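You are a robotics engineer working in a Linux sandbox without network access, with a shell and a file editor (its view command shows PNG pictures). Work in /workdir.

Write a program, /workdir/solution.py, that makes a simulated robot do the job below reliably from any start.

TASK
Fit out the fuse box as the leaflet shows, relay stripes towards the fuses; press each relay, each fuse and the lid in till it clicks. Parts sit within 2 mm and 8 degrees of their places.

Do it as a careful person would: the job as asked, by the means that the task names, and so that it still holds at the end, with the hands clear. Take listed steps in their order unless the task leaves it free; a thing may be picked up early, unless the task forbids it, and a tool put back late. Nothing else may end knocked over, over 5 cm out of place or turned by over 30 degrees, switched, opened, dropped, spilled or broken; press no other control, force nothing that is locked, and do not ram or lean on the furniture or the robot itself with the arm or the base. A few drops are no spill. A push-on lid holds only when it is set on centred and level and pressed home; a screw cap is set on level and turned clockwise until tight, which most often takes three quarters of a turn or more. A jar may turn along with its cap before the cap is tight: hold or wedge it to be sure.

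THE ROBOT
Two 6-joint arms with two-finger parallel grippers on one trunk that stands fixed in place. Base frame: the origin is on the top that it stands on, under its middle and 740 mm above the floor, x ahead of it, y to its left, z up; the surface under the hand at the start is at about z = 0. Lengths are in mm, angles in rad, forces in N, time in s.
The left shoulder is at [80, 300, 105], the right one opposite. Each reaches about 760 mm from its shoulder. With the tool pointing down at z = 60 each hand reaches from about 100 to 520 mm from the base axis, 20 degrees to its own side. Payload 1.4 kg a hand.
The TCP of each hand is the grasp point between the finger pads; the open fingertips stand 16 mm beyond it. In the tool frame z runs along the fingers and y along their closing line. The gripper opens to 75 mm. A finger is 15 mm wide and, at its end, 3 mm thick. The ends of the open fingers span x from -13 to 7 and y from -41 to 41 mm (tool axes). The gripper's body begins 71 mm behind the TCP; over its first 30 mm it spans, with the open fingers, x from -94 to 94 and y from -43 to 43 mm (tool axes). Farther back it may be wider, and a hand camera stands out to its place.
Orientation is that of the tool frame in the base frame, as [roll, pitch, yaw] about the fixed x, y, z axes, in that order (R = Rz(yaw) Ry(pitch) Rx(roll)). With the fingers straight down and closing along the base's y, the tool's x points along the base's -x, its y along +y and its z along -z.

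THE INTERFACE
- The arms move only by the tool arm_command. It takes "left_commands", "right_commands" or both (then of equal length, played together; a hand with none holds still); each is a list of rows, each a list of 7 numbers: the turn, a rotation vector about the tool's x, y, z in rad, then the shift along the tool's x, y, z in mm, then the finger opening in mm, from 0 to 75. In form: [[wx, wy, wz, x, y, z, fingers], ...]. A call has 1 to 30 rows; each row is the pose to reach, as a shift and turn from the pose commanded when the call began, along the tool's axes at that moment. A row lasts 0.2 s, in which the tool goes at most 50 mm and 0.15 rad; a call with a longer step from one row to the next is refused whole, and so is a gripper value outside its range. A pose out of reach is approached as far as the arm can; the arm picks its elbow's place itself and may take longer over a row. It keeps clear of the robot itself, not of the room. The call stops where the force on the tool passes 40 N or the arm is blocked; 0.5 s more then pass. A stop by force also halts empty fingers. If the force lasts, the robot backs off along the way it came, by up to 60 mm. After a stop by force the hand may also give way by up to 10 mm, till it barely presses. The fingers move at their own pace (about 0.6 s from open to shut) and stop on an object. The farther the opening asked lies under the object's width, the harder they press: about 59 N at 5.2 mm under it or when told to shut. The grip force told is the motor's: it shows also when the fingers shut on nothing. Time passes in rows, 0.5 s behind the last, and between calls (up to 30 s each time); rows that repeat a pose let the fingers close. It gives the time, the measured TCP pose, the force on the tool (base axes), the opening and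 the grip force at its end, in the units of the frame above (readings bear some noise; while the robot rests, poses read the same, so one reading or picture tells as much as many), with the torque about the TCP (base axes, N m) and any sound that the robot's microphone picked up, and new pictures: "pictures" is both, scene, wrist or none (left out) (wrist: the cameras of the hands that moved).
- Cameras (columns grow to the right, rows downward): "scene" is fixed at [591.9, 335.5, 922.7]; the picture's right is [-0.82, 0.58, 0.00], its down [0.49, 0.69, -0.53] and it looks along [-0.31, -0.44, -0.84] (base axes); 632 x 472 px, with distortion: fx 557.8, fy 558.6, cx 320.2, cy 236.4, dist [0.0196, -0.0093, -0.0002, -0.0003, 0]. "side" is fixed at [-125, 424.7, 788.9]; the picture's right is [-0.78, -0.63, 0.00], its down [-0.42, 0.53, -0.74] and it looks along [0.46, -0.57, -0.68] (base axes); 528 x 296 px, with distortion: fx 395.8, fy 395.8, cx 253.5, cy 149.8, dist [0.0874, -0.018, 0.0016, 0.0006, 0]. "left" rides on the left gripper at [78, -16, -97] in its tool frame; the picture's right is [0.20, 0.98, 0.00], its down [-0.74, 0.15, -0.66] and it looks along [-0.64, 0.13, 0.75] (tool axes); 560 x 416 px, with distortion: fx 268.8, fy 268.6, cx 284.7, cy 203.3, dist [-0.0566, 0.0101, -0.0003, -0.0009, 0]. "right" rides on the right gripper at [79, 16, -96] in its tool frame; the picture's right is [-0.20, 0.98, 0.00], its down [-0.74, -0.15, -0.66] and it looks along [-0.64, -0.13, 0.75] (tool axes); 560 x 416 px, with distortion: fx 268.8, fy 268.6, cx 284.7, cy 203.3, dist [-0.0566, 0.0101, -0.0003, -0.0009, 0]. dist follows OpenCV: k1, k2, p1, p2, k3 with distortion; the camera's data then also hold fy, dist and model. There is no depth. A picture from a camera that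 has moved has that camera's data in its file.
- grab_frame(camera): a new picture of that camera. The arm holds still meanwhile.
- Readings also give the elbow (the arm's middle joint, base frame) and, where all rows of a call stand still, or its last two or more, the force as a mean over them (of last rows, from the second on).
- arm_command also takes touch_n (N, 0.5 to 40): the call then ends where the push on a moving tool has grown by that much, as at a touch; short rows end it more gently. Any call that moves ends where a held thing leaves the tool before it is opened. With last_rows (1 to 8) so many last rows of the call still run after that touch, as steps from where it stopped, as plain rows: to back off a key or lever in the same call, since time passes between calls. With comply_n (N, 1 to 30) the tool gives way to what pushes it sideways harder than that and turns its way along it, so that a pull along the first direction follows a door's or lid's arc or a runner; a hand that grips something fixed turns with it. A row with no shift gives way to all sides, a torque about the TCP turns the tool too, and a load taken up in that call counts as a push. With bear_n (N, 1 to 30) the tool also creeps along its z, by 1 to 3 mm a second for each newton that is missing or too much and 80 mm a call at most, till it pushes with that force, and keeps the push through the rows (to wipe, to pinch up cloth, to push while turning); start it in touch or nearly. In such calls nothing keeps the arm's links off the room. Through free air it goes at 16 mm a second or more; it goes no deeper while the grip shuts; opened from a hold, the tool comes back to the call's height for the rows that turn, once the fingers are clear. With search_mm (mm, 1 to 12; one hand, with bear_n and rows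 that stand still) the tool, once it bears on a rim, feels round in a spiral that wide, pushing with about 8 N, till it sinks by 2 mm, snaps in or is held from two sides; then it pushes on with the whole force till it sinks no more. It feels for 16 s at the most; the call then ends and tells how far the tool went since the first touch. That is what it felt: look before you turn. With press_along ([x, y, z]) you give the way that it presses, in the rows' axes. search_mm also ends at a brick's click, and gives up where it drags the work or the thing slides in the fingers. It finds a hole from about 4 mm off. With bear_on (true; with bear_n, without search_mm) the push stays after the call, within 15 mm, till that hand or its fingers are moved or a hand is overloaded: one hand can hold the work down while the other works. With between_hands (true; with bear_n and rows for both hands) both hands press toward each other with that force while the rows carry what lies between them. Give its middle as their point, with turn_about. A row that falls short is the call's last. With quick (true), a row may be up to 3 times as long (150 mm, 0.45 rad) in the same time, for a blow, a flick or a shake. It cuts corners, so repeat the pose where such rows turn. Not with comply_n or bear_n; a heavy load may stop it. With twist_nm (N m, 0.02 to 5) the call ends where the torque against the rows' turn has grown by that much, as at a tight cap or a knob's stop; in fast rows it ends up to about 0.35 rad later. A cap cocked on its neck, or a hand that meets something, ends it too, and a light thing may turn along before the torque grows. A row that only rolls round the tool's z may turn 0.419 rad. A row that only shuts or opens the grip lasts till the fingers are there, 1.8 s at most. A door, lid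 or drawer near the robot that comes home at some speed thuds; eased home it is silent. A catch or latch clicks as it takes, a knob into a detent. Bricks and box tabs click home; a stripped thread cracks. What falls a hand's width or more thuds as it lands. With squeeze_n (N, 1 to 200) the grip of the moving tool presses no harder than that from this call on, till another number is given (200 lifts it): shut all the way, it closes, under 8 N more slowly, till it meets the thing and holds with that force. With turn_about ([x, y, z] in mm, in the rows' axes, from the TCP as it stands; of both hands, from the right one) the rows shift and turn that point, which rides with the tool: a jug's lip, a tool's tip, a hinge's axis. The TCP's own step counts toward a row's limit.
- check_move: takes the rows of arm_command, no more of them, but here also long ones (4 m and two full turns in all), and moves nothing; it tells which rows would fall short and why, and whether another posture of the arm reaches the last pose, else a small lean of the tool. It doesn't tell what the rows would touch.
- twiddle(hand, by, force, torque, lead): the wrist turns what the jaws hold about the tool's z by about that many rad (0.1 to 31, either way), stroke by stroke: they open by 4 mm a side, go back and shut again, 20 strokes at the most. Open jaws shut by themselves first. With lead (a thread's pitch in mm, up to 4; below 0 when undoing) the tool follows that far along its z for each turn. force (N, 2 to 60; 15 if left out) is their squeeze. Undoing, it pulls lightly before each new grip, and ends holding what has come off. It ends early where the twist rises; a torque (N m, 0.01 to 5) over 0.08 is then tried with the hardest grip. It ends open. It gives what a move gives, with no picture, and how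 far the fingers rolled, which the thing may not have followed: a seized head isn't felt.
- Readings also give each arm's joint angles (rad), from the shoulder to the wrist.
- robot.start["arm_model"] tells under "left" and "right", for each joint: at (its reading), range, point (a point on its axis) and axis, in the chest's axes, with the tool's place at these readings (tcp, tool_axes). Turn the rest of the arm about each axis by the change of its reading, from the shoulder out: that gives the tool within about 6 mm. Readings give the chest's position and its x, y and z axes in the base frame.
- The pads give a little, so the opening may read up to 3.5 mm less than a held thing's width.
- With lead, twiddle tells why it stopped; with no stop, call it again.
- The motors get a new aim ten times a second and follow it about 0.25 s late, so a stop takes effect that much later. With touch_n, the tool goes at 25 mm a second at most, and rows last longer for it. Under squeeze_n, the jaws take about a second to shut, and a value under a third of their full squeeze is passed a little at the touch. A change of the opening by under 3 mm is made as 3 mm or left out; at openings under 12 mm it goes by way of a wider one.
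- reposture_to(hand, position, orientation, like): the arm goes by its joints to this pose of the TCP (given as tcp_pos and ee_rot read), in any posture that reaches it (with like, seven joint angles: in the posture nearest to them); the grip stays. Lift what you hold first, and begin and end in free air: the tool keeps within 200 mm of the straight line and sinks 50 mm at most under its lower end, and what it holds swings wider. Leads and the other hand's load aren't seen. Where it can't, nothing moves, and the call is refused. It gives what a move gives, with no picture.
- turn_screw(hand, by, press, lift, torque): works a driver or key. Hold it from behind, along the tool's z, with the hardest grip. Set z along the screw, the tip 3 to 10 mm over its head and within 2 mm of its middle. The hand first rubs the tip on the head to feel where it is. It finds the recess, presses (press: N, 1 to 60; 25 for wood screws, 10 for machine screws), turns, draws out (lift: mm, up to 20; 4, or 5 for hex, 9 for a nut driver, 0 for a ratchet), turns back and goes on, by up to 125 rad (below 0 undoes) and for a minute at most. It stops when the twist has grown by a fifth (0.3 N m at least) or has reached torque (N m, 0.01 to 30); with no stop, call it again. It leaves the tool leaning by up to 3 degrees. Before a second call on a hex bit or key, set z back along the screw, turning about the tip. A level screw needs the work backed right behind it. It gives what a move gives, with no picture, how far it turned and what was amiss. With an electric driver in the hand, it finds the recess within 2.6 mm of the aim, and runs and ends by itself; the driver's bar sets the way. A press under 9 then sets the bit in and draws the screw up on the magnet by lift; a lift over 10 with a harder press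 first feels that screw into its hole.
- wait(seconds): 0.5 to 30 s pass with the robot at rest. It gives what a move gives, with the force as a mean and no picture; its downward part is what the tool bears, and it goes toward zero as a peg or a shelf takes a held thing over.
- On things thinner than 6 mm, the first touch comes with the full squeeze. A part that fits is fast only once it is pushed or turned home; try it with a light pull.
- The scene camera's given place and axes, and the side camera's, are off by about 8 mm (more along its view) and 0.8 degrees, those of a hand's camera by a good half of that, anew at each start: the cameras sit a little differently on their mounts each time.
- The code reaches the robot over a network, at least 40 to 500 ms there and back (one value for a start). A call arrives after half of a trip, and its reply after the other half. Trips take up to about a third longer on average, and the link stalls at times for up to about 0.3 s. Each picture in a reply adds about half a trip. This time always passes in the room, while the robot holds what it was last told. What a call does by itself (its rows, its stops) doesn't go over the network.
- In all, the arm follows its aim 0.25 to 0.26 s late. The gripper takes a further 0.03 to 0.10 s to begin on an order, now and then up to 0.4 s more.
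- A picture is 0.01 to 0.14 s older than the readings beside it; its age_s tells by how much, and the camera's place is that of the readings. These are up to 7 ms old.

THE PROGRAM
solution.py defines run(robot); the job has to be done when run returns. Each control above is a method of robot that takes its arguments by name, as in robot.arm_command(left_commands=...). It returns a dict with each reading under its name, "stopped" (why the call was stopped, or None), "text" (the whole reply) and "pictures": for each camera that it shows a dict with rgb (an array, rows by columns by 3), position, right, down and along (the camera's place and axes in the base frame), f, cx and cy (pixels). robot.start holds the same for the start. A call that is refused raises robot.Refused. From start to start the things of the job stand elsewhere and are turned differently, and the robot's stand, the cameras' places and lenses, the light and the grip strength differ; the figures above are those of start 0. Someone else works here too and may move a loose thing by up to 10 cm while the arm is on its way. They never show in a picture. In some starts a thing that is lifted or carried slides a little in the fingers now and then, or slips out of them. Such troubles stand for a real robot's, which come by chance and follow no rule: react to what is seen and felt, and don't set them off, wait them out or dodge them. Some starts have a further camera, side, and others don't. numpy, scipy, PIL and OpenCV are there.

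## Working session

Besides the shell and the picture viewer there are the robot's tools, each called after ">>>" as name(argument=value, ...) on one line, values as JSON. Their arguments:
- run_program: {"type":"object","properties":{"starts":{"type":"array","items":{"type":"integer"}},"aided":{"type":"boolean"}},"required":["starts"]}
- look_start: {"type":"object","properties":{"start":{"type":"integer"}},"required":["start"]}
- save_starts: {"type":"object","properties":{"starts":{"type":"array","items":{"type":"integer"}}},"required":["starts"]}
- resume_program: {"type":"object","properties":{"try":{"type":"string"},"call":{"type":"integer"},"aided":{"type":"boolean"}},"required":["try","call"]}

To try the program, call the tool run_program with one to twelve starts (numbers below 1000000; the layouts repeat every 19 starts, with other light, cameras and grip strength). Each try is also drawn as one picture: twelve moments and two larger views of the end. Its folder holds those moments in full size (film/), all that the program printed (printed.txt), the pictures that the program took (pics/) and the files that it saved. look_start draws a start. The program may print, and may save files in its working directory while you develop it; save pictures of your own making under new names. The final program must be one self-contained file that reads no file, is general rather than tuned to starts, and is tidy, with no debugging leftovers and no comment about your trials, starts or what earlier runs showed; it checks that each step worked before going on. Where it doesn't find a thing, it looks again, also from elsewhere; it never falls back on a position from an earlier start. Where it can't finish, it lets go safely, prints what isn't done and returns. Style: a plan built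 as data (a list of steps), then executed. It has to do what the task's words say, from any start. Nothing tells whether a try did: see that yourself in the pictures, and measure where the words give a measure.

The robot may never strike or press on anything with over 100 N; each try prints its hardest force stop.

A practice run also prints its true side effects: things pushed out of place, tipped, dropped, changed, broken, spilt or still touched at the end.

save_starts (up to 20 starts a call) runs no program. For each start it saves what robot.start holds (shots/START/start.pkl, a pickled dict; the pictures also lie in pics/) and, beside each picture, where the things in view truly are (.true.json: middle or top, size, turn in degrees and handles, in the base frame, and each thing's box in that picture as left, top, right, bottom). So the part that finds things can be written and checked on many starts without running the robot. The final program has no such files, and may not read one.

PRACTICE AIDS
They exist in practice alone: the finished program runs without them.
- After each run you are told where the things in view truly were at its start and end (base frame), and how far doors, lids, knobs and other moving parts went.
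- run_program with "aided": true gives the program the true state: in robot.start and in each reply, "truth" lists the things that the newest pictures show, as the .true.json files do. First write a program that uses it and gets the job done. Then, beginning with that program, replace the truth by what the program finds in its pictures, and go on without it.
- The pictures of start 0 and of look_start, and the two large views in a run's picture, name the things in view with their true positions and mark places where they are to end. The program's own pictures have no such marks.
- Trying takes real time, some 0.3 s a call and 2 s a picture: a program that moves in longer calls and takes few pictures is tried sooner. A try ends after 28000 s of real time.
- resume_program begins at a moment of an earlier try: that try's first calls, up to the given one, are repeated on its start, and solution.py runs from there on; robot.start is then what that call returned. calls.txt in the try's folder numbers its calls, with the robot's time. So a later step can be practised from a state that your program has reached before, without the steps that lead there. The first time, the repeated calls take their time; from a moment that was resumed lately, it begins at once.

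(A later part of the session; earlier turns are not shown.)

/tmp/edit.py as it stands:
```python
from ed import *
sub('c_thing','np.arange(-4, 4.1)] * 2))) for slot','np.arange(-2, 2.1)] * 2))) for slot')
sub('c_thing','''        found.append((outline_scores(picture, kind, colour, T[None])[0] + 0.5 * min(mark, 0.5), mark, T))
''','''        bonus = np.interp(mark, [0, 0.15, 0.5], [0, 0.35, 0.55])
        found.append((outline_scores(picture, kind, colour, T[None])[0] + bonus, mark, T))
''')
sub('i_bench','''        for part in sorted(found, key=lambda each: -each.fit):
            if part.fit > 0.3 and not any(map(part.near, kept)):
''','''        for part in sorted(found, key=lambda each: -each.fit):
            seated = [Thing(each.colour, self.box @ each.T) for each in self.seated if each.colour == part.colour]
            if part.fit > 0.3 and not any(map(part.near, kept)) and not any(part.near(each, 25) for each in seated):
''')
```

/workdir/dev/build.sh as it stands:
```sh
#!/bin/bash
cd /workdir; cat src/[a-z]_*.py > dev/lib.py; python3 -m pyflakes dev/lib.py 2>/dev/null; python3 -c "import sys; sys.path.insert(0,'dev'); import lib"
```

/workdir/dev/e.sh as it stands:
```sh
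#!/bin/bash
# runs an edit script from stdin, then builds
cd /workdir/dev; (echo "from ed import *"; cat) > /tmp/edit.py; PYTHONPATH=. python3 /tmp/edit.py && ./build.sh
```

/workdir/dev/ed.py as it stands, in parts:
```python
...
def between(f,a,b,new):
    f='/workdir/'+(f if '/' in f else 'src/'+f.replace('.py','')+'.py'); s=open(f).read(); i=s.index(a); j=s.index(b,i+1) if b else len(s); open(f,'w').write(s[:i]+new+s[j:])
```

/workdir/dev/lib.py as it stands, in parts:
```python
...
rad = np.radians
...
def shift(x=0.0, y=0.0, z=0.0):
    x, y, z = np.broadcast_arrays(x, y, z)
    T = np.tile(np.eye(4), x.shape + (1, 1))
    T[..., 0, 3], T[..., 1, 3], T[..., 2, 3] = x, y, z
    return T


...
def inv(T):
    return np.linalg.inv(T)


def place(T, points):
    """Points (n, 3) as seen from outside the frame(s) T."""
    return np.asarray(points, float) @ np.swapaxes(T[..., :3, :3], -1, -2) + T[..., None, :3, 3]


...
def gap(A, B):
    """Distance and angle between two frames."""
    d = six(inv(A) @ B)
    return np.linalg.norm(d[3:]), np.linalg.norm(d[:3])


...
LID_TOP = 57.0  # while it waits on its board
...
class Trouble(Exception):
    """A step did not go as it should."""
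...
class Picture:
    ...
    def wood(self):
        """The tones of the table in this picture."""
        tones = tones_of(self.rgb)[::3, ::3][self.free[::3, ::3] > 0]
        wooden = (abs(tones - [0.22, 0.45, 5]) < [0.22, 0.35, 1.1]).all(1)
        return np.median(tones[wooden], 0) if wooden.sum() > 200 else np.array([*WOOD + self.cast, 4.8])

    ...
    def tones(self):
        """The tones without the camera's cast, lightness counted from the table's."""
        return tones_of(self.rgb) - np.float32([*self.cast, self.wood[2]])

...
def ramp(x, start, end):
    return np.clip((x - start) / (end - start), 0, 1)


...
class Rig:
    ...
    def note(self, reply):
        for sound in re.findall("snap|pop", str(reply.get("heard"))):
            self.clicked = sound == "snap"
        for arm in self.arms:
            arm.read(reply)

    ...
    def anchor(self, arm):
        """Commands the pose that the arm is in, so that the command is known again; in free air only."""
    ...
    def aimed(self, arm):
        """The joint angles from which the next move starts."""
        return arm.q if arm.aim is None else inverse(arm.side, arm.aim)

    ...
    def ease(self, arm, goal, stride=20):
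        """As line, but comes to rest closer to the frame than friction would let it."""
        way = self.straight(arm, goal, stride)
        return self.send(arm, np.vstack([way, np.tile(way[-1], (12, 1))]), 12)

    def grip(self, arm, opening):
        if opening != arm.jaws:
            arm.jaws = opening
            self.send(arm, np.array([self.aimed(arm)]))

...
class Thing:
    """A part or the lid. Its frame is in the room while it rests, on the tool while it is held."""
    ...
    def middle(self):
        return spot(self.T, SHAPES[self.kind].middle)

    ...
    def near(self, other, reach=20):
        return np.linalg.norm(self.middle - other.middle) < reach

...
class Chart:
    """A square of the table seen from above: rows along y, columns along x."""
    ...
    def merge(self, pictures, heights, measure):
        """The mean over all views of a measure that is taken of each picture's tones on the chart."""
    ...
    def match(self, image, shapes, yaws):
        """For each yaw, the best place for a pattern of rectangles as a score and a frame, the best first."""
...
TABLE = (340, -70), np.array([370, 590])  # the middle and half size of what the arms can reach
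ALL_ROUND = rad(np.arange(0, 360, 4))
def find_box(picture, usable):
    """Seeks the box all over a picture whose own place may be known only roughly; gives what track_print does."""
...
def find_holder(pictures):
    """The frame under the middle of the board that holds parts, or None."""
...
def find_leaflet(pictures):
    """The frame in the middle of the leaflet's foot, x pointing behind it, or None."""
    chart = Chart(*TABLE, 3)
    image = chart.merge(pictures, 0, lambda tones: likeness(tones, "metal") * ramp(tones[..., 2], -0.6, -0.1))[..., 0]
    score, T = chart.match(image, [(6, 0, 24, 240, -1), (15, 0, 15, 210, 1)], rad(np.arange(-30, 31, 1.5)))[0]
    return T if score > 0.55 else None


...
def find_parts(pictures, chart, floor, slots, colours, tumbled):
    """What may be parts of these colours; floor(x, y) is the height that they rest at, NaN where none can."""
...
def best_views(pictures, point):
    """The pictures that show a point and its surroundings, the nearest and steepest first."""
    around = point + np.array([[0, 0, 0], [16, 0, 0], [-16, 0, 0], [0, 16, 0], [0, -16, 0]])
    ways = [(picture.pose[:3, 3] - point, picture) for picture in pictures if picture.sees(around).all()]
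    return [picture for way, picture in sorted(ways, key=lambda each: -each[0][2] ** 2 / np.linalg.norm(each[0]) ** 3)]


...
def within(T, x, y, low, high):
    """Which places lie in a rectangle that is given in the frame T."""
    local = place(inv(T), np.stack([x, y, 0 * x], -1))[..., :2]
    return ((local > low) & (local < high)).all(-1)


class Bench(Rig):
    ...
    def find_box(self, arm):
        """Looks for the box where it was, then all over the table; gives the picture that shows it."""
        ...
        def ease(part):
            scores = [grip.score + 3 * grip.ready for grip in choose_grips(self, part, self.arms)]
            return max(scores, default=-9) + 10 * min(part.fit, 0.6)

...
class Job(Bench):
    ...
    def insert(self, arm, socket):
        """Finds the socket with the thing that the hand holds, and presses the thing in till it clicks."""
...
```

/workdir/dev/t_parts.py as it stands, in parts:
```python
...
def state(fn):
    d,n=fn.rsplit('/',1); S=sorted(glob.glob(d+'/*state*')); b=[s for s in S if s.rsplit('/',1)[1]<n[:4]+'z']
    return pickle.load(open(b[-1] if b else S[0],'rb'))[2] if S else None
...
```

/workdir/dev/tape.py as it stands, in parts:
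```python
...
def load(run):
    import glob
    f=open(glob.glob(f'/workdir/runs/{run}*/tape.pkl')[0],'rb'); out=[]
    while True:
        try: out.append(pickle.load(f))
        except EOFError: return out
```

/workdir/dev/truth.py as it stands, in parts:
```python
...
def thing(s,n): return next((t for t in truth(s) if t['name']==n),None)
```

```bash
cd /workdir; cp dev/lib.py dev/lib_040.py; head -22 src/a_geo.py; dev/e.sh <<'E'
between('g_scene','def find_leaflet(pictures):','def find_parts(','''def find_leaflet(pictures):
    """The frame in the middle of the leaflet's foot, x pointing behind it, or None; it stands at the back."""
    chart = Chart(*TABLE, 3)
    image = chart.merge(pictures, 0, lambda tones: likeness(tones, "metal") * ramp(tones[..., 2], -0.6, -0.1))[..., 0]
    image[chart.x < TABLE[0][0]] = 1
    score, T = chart.match(image, [(6, 0, 24, 240, -1), (15, 0, 15, 210, 1)], rad(np.arange(-30, 31, 1.5)))[0]
    return T if score > 0.45 else None


def find_lid(pictures, floor):
    """The lid where it waits on the table, or None: a black bar on a sheet that dulls the wood."""
    def marks(tones):
        dark = ramp(cv2.morphologyEx(tones[..., 2], cv2.MORPH_BLACKHAT, np.ones((13, 13))), 0.1, 0.5)
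        return np.dstack([dark * likeness(tones, "black"), np.clip(warmth(tones), 0, 0.6), np.ones_like(dark)])

    chart = Chart(*TABLE, 2.5)
    room = (floor(chart.x, chart.y, True) == 0) & (chart.x > 100) & (np.hypot(chart.x - 60, chart.y + 300) < 600)
    bars, warm, seen = np.moveaxis(chart.merge(pictures, LID_TOP + 10, marks), -1, 0)
    bars = bars * cv2.erode(np.float32(room), np.ones((25, 25)))
    for _ in range(3):
        score, T = chart.match(bars, [(0, 0, 22, 50, -0.35), (0, 0, 7, 35, 1)], ALL_ROUND[:45])[0]
        halves = np.array([(18, 46), (55, 125), (68, 143), (95, 170)])
        handle, sheet, rim, around = (within(T, chart.x, chart.y, -half, half) for half in halves)
        inner, outer = (warm[cells].sum() / (seen[cells].sum() + 1) for cells in (sheet & ~handle, around & ~rim))
        if score > 0.2 and score + 2 * min(outer - inner, 0.2) > 0.55:
            return Thing("black", shift(z=LID_TOP) @ T)
        bars[handle] = 0
    return None


''')
W='''def within(T, x, y, low, high):
    """Which places lie in a rectangle that is given in the frame T."""
    local = place(inv(T), np.stack([x, y, 0 * x], -1))[..., :2]
    return ((local > low) & (local < high)).all(-1)


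'''
sub('i_bench',W,'')
sub('g_scene','def find_box(picture, usable):',W+'def find_box(picture, usable):')
sub('c_thing','''def likeness(tones, colour):''','''def warmth(tones):
    """How far tones lie from grey towards the colour of wood."""
    return 0.4 * tones[..., 0] + 0.92 * tones[..., 1]


def likeness(tones, colour):''')
sub('c_thing','ramp(0.4 * red + 0.92 * warm, warmest','ramp(warmth(tones), warmest')
sub('f_rig','''        try:
            self.note(self.robot.reposture_to(''','''        with contextlib.suppress(self.robot.Refused):
            self.note(self.robot.reposture_to(''')
sub('f_rig','''            arm.aim = aim
        except self.robot.Refused:
            arm.aim = None
''','''            arm.aim = aim
''')
sub('f_rig','''            raise Trouble(f"stopped on the way: {stop}")
''','''            raise Trouble(f"stopped on the way: {stop}")
        if arm.aim is None or (abs(arm.q - self.aimed(arm)) > TRAIL).any():  # the robot may have changed the command
            self.anchor(arm)
''')
sub('d_arm','''OPEN = 75.0''','''TRAIL = np.array([0.014, 0.018, 0.027, 0.019, 0.016, 0.016])  # the most by which friction holds them back
OPEN = 75.0''')
sub('j_job','''        self.ease(arm, over @ thing.T @ grip.frame)
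        if grip.score < 4:
''','''        self.ease(arm, over @ thing.T @ grip.frame)
        astray = gap(arm.tool, over @ thing.T @ grip.frame)[0] > 4
        if astray:
            self.anchor(arm)
        if astray or grip.score < 4:
''')
sub('a_geo','import copy\n','import contextlib\nimport copy\n')
sub('i_bench','''        self.leaflet, self.holder, self.lid, self.parts = find_leaflet(pictures), find_holder(pictures), None, []
''','''        leaflet, holder, self.lid, self.parts = find_leaflet(pictures), find_holder(pictures), None, []
        self.leaflet = self.leaflet if leaflet is None else leaflet
        self.holder = self.holder if holder is None else holder
''')
E
cat > dev/t_lid6.py <<'E'
import sys,pickle,glob,time,os; sys.path.insert(0,'/workdir/dev')
from lib import *
import wrap,lib
from t_parts import state
from multiprocessing import Pool
np.set_printoptions(precision=1,suppress=True,linewidth=200)
def one(a):
    fn,true=a
    pics,corner,found,holder,box,truth=pickle.load(open(fn,'rb')); job=state(fn); job.holder=holder; job.upset=False; job.boxes=[box]
    old=job.leaflet; job.leaflet=find_leaflet(pics); out=''
    if job.leaflet is None or old is None or gap(old,job.leaflet)[0]>25: out+=' LEAFLET %s'%(None if job.leaflet is None else job.leaflet[:2,3])
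    lid=find_lid(pics,job.floor)
    if lid is None or np.linalg.norm(lid.middle[:2]-true[:2])>14: out+=' LID %s true %s'%(None if lid is None else lid.middle,true)
    # without the lid in view: is a false one taken?
    def floor(x,y,l=False):
        h=job.floor(x,y,l); h[np.hypot(x-true[0],y-true[1])<60]=np.nan; return h
    f=find_lid(pics,floor)
    if f is not None: out+=' FALSE %s'%f.middle
    p=best_views(pics,np.r_[true[:2],64])
    if p and lid is not None:
        s=find_lid(p[:1],job.floor)
        if s is None or not s.near(lid): out+=' SINGLE %s'%(None if s is None else s.middle)
    return fn.split('/')[-3]+' '+fn.split('/')[-1][:4]+out if out else None
if __name__=='__main__':
    L=pickle.load(open('/tmp/lidsets.pkl','rb')); seen={}; K=[]
    for fn,t in L:
        r=fn.split('/')[-3]; seen[r]=seen.get(r,0)+1
        if seen[r]<=(3 if '112' in r or '038' in r else 2) and r>'033': K.append((fn,t))
    print(len(K))
    with Pool(2) as p:
        for r in p.imap(one,K):
            if r: print(r)
E
time OMP_NUM_THREADS=1 python3 dev/t_lid6.py
```

```text
"""Fits out the fuse and relay box as its leaflet shows.

Both arms first calibrate themselves on the print of the box. Each part is then
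laid flat, taken from above by the left hand, passed to the right hand, which
holds it from its head, and pressed into its socket. The lid goes on last.
Lengths are in mm, angles in rad unless a name says otherwise.
"""
import collections
import copy
import functools
import itertools
import math
import re

import cv2
import numpy as np
from scipy.optimize import least_squares
from scipy.sparse.csgraph import dijkstra
from scipy.spatial import ConvexHull
from scipy.spatial.transform import Rotation

rad = np.radians
117
033_start29 0096 LEAFLET [ -28.5 -451.5] LID [ 553.8 -266.2   64. ] true [ 319. -465.   40.  -52.] FALSE [ 553.8 -266.2   64. ] SINGLE [ 546.2 -356.2   64. ]
033_start29 0844 LEAFLET [ -28.5 -451.5] LID [ 563.8 -351.2   64. ] true [ 319. -465.   40.  -52.] FALSE [ 563.8 -351.2   64. ] SINGLE None
033_start31 0090 LEAFLET [ -28.5 -451.5] LID [ 566.2 -326.2   64. ] true [ 319. -451.   40.   50.] FALSE [ 566.2 -326.2   64. ] SINGLE [ 558.8 -261.2   64. ]
033_start32 0095 LEAFLET [ -28.5 -451.5] LID None true [ 351. -390.   40.   13.]
033_start32 0711 LEAFLET [ -28.5 -451.5] LID [553.8 -53.8  64. ] true [ 351. -390.   40.   13.] FALSE [553.8 -53.8  64. ] SINGLE None
033_start33 0090 LEAFLET [ -28.5 -451.5] LID [ 566.2 -336.2   64. ] true [ 382. -424.   40.   70.] FALSE [ 566.2 -336.2   64. ] SINGLE None
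033_start35 0092 LEAFLET [ -28.5 -451.5] LID [ 501.2 -236.2   64. ] true [ 271. -337.   40.   -5.] FALSE [ 501.2 -236.2   64. ] SINGLE None
033_start37 0844 LEAFLET [ -28.5 -451.5] LID [ 586.2 -193.8   64. ] true [ 311. -355.   40.  155.] FALSE [ 586.2 -193.8   64. ] SINGLE None
034_start39 0092 SINGLE [ 323.8 -238.8   64. ]
034_start40 0280 LEAFLET [ -28.5 -451.5] LID None true [ 309. -302.   40.  162.]
034_start41 0095 LEAFLET [ -28.5 -451.5] LID [551.2 -51.2  64. ] true [ 312. -367.   40.  142.] FALSE [551.2 -51.2  64. ] SINGLE None
034_start41 0671 LEAFLET [ -28.5 -451.5] LID [536.2 -56.2  64. ] true [ 312. -367.   40.  142.] FALSE [536.2 -56.2  64. ] SINGLE None
034_start43 0089 LEAFLET [ -28.5 -451.5] LID [486.2 -88.8  64. ] true [ 311. -519.   40.   33.] FALSE [486.2 -88.8  64. ] SINGLE None
034_start44 0623 LEAFLET [ -28.5 -451.5] LID [498.8 -33.8  64. ] true [ 291. -381.   40.  -55.] FALSE [498.8 -33.8  64. ] SINGLE [ 298.8 -188.8   64. ]
034_start45 0099 LEAFLET [ -28.5 -451.5] LID [ 591.2 -238.8   64. ] true [ 328. -420.   40. -140.] FALSE [ 591.2 -238.8   64. ] SINGLE None
035_start42 0097 LEAFLET [ -28.5 -451.5] LID None true [ 350. -360.   40.  173.]
035_start42 0710 LEAFLET [ -28.5 -451.5] LID None true [ 350. -360.   40.  173.]
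035_start43 0087 LEAFLET [ -28.5 -451.5] LID [486.2 -96.2  64. ] true [ 311. -519.   40.   33.] FALSE [486.2 -96.2  64. ] SINGLE None
035_start46 0089 LEAFLET [ -28.5 -451.5] LID [546.2 -81.2  64. ] true [ 324. -393.   40.  170.] FALSE [546.2 -81.2  64. ] SINGLE None
035_start46 0264 LEAFLET [ -28.5 -451.5] LID [543.8 -73.8  64. ] true [ 324. -393.   40.  170.] FALSE [543.8 -73.8  64. ] SINGLE [531.2 -91.2  64. ]
035_start48 0657 LEAFLET [ -28.5 -451.5] LID [ 556.2 -111.2   64. ] true [ 319. -465.   40.  -52.] FALSE [ 556.2 -111.2   64. ] SINGLE None
035_start50 0240 SINGLE [ 273.8 -288.8   64. ]
035_start60 0096 LEAFLET [ -28.5 -451.5] LID [ 586.2 -166.2   64. ] true [ 312. -367.   40.  142.] FALSE [ 586.2 -166.2   64. ] SINGLE None
035_start62 0092 LEAFLET [ -28.5 -451.5] LID [ 523.8 -241.2   64. ] true [ 311. -519.   40.   33.] FALSE [ 523.8 -241.2   64. ] SINGLE None
035_start66 0299 LEAFLET [ -28.5 -451.5] LID [548.8 -71.2  64. ] true [ 320. -457.   40.  -51.] FALSE [548.8 -71.2  64. ] SINGLE None
037_start101 0099 LEAFLET [ -28.5 -451.5] LID [ 516.2 -276.2   64. ] true [ 291. -381.   40.  -55.] FALSE [ 516.2 -276.2   64. ] SINGLE None
037_start103 0284 LEAFLET [ -28.5 -451.5] LID None true [ 324. -393.   40.  170.]
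037_start105 0097 LEAFLET [ -28.5 -451.5] LID [ 543.8 -108.8   64. ] true [ 319. -465.   40.  -52.] FALSE [ 543.8 -108.8   64. ] SINGLE [ 556.2 -273.8   64. ]
037_start43 0095 LEAFLET [ -28.5 -451.5] LID [486.2 -93.8  64. ] true [ 311. -519.   40.   33.] FALSE [486.2 -93.8  64. ] SINGLE None
037_start46 0086 LEAFLET [ -28.5 -451.5] LID [538.8 -71.2  64. ] true [ 324. -393.   40.  170.] FALSE [538.8 -71.2  64. ] SINGLE [ 526.2 -241.2   64. ]
037_start46 0336 LEAFLET [ -28.5 -451.5] LID [541.2 -68.8  64. ] true [ 324. -393.   40.  170.] FALSE [541.2 -68.8  64. ] SINGLE [ 528.8 -146.2   64. ]
037_start60 0100 LEAFLET [ -28.5 -451.5] LID [ 588.8 -206.2   64. ] true [ 312. -367.   40.  142.] FALSE [ 588.8 -206.2   64. ] SINGLE None
037_start66 0191 LEAFLET [ -28.5 -451.5] LID None true [ 320. -457.   40.  -51.]
038_start190 0166 LEAFLET [ -28.5 -451.5] LID [ 536.2 -206.2   64. ] true [ 340. -397.   41. -174.] FALSE [ 536.2 -206.2   64. ] SINGLE [ 548.8 -141.2   64. ]
038_start191 0097 LEAFLET [ -28.5 -451.5] LID [ 593.8 -263.8   64. ] true [ 309. -408.   40.  153.] FALSE [ 593.8 -263.8   64. ] SINGLE None
038_start191 0171 LEAFLET [ -28.5 -451.5] LID [ 553.8 -106.2   64. ] true [ 364. -288.   37.  169.] FALSE [ 553.8 -106.2   64. ] SINGLE [ 556.2 -261.2   64. ]
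038_start192 0088 LEAFLET [ -28.5 -451.5] LID None true [ 309. -302.   40.  162.]
038_start192 0163 LEAFLET [ -28.5 -451.5] LID [ 558.8 -161.2   64. ] true [ 317. -200.   37.  157.] FALSE [ 558.8 -161.2   64. ] SINGLE [ 318.8 -193.8   64. ]
038_start193 0170 LEAFLET [ -28.5 -451.5] LID None true [ 339. -297.   40.  175.]
038_start194 0152 LEAFLET [ -28.5 -451.5] LID [ 548.8 -213.8   64. ] true [ 372. -195.   57. -131.] FALSE [ 548.8 -213.8   64. ] SINGLE [523.8 -31.2  64. ]
038_start194 0198 LEAFLET [ -28.5 -451.5] LID [ 581.2 -173.8   64. ] true [ 372. -195.   57. -131.] FALSE [ 581.2 -173.8   64. ] SINGLE [ 548.8 -211.2   64. ]
038_start195 0084 LEAFLET [ -28.5 -451.5] LID [486.2 -93.8  64. ] true [ 311. -519.   40.   33.] FALSE [486.2 -93.8  64. ] SINGLE [ 506.2 -343.8   64. ]
038_start195 0159 LEAFLET [ -28.5 -451.5] LID [ 508.8 -153.8   64. ] true [ 327. -290.   56.   68.] FALSE [ 508.8 -153.8   64. ] SINGLE None
038_start197 0169 LEAFLET [ -28.5 -451.5] LID [ 598.8 -228.8   64. ] true [ 317. -209.   58. -153.] FALSE [ 598.8 -228.8   64. ] SINGLE [ 556.2 -263.8   64. ]
038_start197 0222 LID None true [ 317. -209.   58. -153.]
038_start204 0092 LEAFLET [ -28.5 -451.5] LID [538.8 -86.2  64. ] true [ 382. -424.   40.   70.] FALSE [538.8 -86.2  64. ] SINGLE None
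038_start204 0166 LEAFLET [ -28.5 -451.5] FALSE [553.8 -93.8  64. ]
039_start111 0100 LEAFLET [ -28.5 -451.5] LID [483.8   8.8  64. ] true [ 271. -337.   40.   -5.] FALSE [483.8   8.8  64. ] SINGLE None
039_start112 0086 LEAFLET [ -28.5 -451.5] LID [ 593.8 -191.2   64. ] true [ 339. -408.   40.  -95.] FALSE [ 593.8 -191.2   64. ] SINGLE None
039_start112 0655 LEAFLET [ -28.5 -451.5] LID [ 563.8 -276.2   64. ] true [ 339. -408.   40.  -95.] FALSE [ 563.8 -276.2   64. ] SINGLE None
039_start112 0747 LEAFLET [ -28.5 -451.5] LID [ 561.2 -218.8   64. ] true [ 339. -408.   40.  -95.] FALSE [ 561.2 -218.8   64. ] SINGLE None
039_start115 0339 LEAFLET [ -28.5 -451.5] LID [ 553.8 -103.8   64. ] true [ 309. -408.   40.  153.] FALSE [ 553.8 -103.8   64. ] SINGLE [ 551.2 -323.8   64. ]
039_start116 0085 LEAFLET [ -28.5 -451.5] LID None true [ 309. -302.   40.  162.]
039_start117 0103 LEAFLET [ -28.5 -451.5] LID [ 561.2 -141.2   64. ] true [ 312. -367.   40.  142.] FALSE [ 561.2 -141.2   64. ] SINGLE None
039_start118 0087 LEAFLET [ -28.5 -451.5] LID None true [ 350. -360.   40.  173.]
039_start119 0087 LEAFLET [ -28.5 -451.5] LID [486.2 -98.8  64. ] true [ 311. -519.   40.   33.] FALSE [486.2 -98.8  64. ] SINGLE None
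039_start121 0088 LEAFLET [ -28.5 -451.5] LID [ 563.8 -328.8   64. ] true [ 328. -420.   40. -140.] FALSE [ 563.8 -328.8   64. ] SINGLE None
040_start112 0089 LEAFLET [ -28.5 -451.5] LID [ 568.8 -281.2   64. ] true [ 339. -408.   40.  -95.] FALSE [ 568.8 -281.2   64. ] SINGLE None
040_start112 0884 LEAFLET [ -28.5 -451.5] LID [ 591.2 -211.2   64. ] true [ 339. -408.   40.  -95.] FALSE [ 591.2 -211.2   64. ] SINGLE [ 568.8 -273.8   64. ]
040_start112 0949 LEAFLET [ -28.5 -451.5] LID [ 573.8 -103.8   64. ] true [ 339. -408.   40.  -95.] FALSE [ 573.8 -103.8   64. ] SINGLE [ 548.8 -283.8   64. ]
040_start120 0096 LEAFLET [ -28.5 -451.5] LID [531.2 -43.8  64. ] true [ 291. -381.   40.  -55.] FALSE [531.2 -43.8  64. ] SINGLE None
040_start124 0091 LEAFLET [ -28.5 -451.5] LID [ 596.2 -268.8   64. ] true [ 319. -465.   40.  -52.] FALSE [ 596.2 -268.8   64. ] SINGLE [ 528.8 -326.2   64. ]
040_start127 0087 LEAFLET [ -28.5 -451.5] LID [536.2 -51.2  64. ] true [ 351. -390.   40.   13.] FALSE [536.2 -51.2  64. ] SINGLE None
040_start127 0643 LEAFLET [ -28.5 -451.5] LID [538.8 -41.2  64. ] true [ 351. -390.   40.   13.] FALSE [538.8 -41.2  64. ] SINGLE [ 551.2 -236.2   64. ]
040_start128 0088 SINGLE [ 336.2 -268.8   64. ]
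040_start130 0095 LEAFLET [ -28.5 -451.5] LID None true [ 271. -337.   40.   -5.]
real	4m7.694s
user	7m56.859s
sys	0m1.918s
```

```bash
cd /workdir; cat > dev/t_lid5.py <<'E'
import sys,pickle; sys.path.insert(0,'/workdir/dev')
from lib import *
np.set_printoptions(precision=2,suppress=True,linewidth=200)
from multiprocessing import Pool
D=pickle.load(open('/tmp/lidcharts.pkl','rb'))[::2]
chart=Chart(*TABLE,2.5)
def one(k):
    fn,true,room,M=D[k]; M=M.astype(np.float32)
    room=room|(chart.x>450)&(np.hypot(chart.x-60,chart.y+300)<600)&(chart.y<100)
    er=cv2.erode(np.float32(room),np.ones((25,25))); bars=M[...,2]*er; seen=M[...,5]; res=[]
    for _ in range(4):
        s,T=chart.match(bars,[(0,0,22,50,-0.35),(0,0,7,35,1)],ALL_ROUND[:45])[0]
        handle,sheet,rim,around=(within(T,chart.x,chart.y,-h,h) for h in np.array([(18,46),(55,125),(68,143),(95,170)]))
        f=lambda im,c:im[c].sum()/(seen[c].sum()+1)
        i,o=sheet&~handle,around&~rim; w=np.clip(M[...,3],0,.6)
        res.append([np.hypot(*(T[:2,3]-true[:2]))<15,s,f(w,i),f(w,o)-f(w,i),f(M[...,2],i),f(M[...,4],i),f(M[...,4],i)-f(M[...,4],o),*T[:2,3]])
        bars[handle]=0
    return res
with Pool(2) as p: R=np.array(sum(p.map(one,range(len(D))),[]))
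print('bar, w in, dulled, clutter, light in, dl')
for t in (1,0): print(t,(R[:,0]==t).sum()); print(np.percentile(R[R[:,0]==t,1:7],[0,3,10,50,90,97,100],axis=0))
F=R[R[:,0]==0]; print(F[np.argsort(-(F[:,1]+2*np.minimum(F[:,3],.2)))][:20,1:])
E
time OMP_NUM_THREADS=1 python3 dev/t_lid5.py 2>&1 | grep -v Warn
```

```text
bar, w in, dulled, clutter, light in, dl
1 73
[[ 0.38  0.1   0.15  0.   -0.32 -0.27]
 [ 0.47  0.11  0.2   0.   -0.27 -0.26]
 [ 0.57  0.11  0.22  0.   -0.22 -0.22]
 [ 0.79  0.14  0.24  0.   -0.16 -0.14]
 [ 0.91  0.19  0.27  0.   -0.08 -0.04]
 [ 0.94  0.24  0.28  0.01 -0.06 -0.02]
 [ 0.95  0.27  0.29  0.01 -0.02  0.03]]
0 239
[[ 0.22  0.03 -0.05  0.   -0.31 -0.29]
 [ 0.31  0.05 -0.01  0.05 -0.25 -0.21]
 [ 0.35  0.07  0.01  0.07 -0.14 -0.15]
 [ 0.42  0.13  0.07  0.14 -0.03 -0.03]
 [ 0.5   0.24  0.13  0.21  0.09  0.11]
 [ 0.55  0.29  0.16  0.24  0.14  0.15]
 [ 0.6   0.37  0.25  0.26  0.19  0.18]]
[[   0.55    0.12    0.25    0.     -0.31   -0.23  291.25 -478.75]
 [   0.49    0.12    0.18    0.2    -0.08   -0.08  551.25 -243.75]
 [   0.54    0.08    0.14    0.22   -0.07   -0.09  488.75 -148.75]
 [   0.56    0.1     0.13    0.23   -0.11   -0.15  588.75 -206.25]
 [   0.57    0.09    0.12    0.13    0.07    0.05  511.25  -98.75]
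 [   0.57    0.06    0.12    0.13    0.08    0.04  511.25 -101.25]
 [   0.45    0.16    0.17    0.25   -0.3    -0.29  556.25 -218.75]
 [   0.54    0.16    0.12    0.17   -0.05   -0.14  563.75 -271.25]
 [   0.46    0.13    0.16    0.1     0.03   -0.02  556.25 -266.25]
 [   0.6     0.17    0.08    0.1     0.02   -0.03  546.25  -81.25]
 [   0.43    0.1     0.17    0.23   -0.2    -0.19  546.25 -316.25]
 [   0.47    0.14    0.15    0.19   -0.05   -0.1   553.75 -251.25]
 [   0.5     0.12    0.13    0.21   -0.06   -0.1   561.25 -168.75]
 [   0.46    0.1     0.15    0.14    0.09    0.01  568.75 -106.25]
 [   0.5     0.07    0.13    0.14    0.1     0.06  511.25 -121.25]
 [   0.53    0.11    0.11    0.11    0.06    0.04  546.25  -76.25]
 [   0.4     0.09    0.18    0.17   -0.02   -0.07  561.25 -141.25]
 [   0.49    0.09    0.13    0.11   -0.01    0.    548.75  -73.75]
 [   0.45    0.15    0.15    0.21   -0.12   -0.13  543.75 -266.25]
 [   0.53    0.08    0.1     0.17   -0.01   -0.08  508.75 -153.75]]
real	0m58.955s
user	1m49.748s
sys	0m3.520s
```

```bash
cd /workdir; dev/e.sh <<'E'
between('g_scene','def find_leaflet(pictures):','def find_parts(','''def find_leaflet(pictures):
    """The frame in the middle of the leaflet's foot, x pointing behind it, or None; it stands at the back."""
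    chart = Chart(*TABLE, 3)
    image = chart.merge(pictures, 0, lambda tones: likeness(tones, "metal") * ramp(tones[..., 2], -0.6, -0.1))[..., 0]
    shapes, yaws = [(6, 0, 24, 240, -1), (15, 0, 15, 210, 1)], rad(np.arange(-30, 31, 1.5))
    score, T = chart.match(image, shapes, yaws, chart.x > TABLE[0][0])[0]
    return T if score > 0.45 else None


def find_lid(pictures, floor):
    """The lid where it waits on the table, or None: a lone black bar on a sheet that dulls the wood."""
    def marks(tones):
        dark = ramp(cv2.morphologyEx(tones[..., 2], cv2.MORPH_BLACKHAT, np.ones((13, 13))), 0.1, 0.5)
        return np.dstack([dark * likeness(tones, "black"), np.clip(warmth(tones), 0, 0.6), np.ones_like(dark)])

    chart, found = Chart(*TABLE, 2.5), []
    room = (floor(chart.x, chart.y, True) == 0) & (chart.x > 100) & (np.hypot(chart.x - 60, chart.y + 300) < 600)
    room, images = cv2.erode(np.float32(room), np.ones((25, 25))), chart.merge(pictures, LID_TOP + 10, marks)
    halves = np.array([(18, 46), (55, 125), (68, 143), (95, 170)])
    for _ in range(4):
        score, T = chart.match(images[..., 0] * room, [(0, 0, 22, 50, -0.35), (0, 0, 7, 35, 1)], ALL_ROUND[:45])[0]
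        if score < 0.2:
            break
        handle, sheet, rim, around = (within(T, chart.x, chart.y, -half, half) for half in halves)
        sums = [images[cells].sum(0) for cells in (sheet & ~handle, around & ~rim)]
        (clutter, inner, _), (_, outer, _) = (each / (each[2] + 1) for each in sums)
        found.append((score + 2 * min(outer - inner, 0.2) - 4 * clutter, T))
        room[handle] = 0
    score, T = max(found, key=lambda each: each[0], default=(0, None))
    return Thing("black", shift(z=LID_TOP) @ T) if score > 0.55 else None


''')
sub('g_scene','''    def match(self, image, shapes, yaws):
''','''    def match(self, image, shapes, yaws, where=True):
''')
sub('g_scene','''            _, score, _, cell = cv2.minMaxLoc(cv2.filter2D(image, -1, turned, borderType=cv2.BORDER_CONSTANT))
''','''            scores = cv2.filter2D(image, -1, turned, borderType=cv2.BORDER_CONSTANT)
            _, score, _, cell = cv2.minMaxLoc(scores * where)
''')
E
time OMP_NUM_THREADS=1 python3 dev/t_lid6.py
```

```text
117
034_start43 0089 SINGLE None
038_start194 0152 LID None true [ 372. -195.   57. -131.]
038_start194 0198 LID None true [ 372. -195.   57. -131.]
038_start197 0169 LID None true [ 317. -209.   58. -153.]
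038_start197 0222 LID None true [ 317. -209.   58. -153.]
real	4m1.763s
user	7m51.445s
sys	0m1.667s
```

```bash
cd /workdir; awk 'length>120' dev/lib.py | head; cat solution.py; cp dev/lib.py dev/lib_041.py
```

```text
import sys
sys.path.insert(0,'/workdir/dev')
import wrap
def run(robot): wrap.main(robot,tries=5)
```

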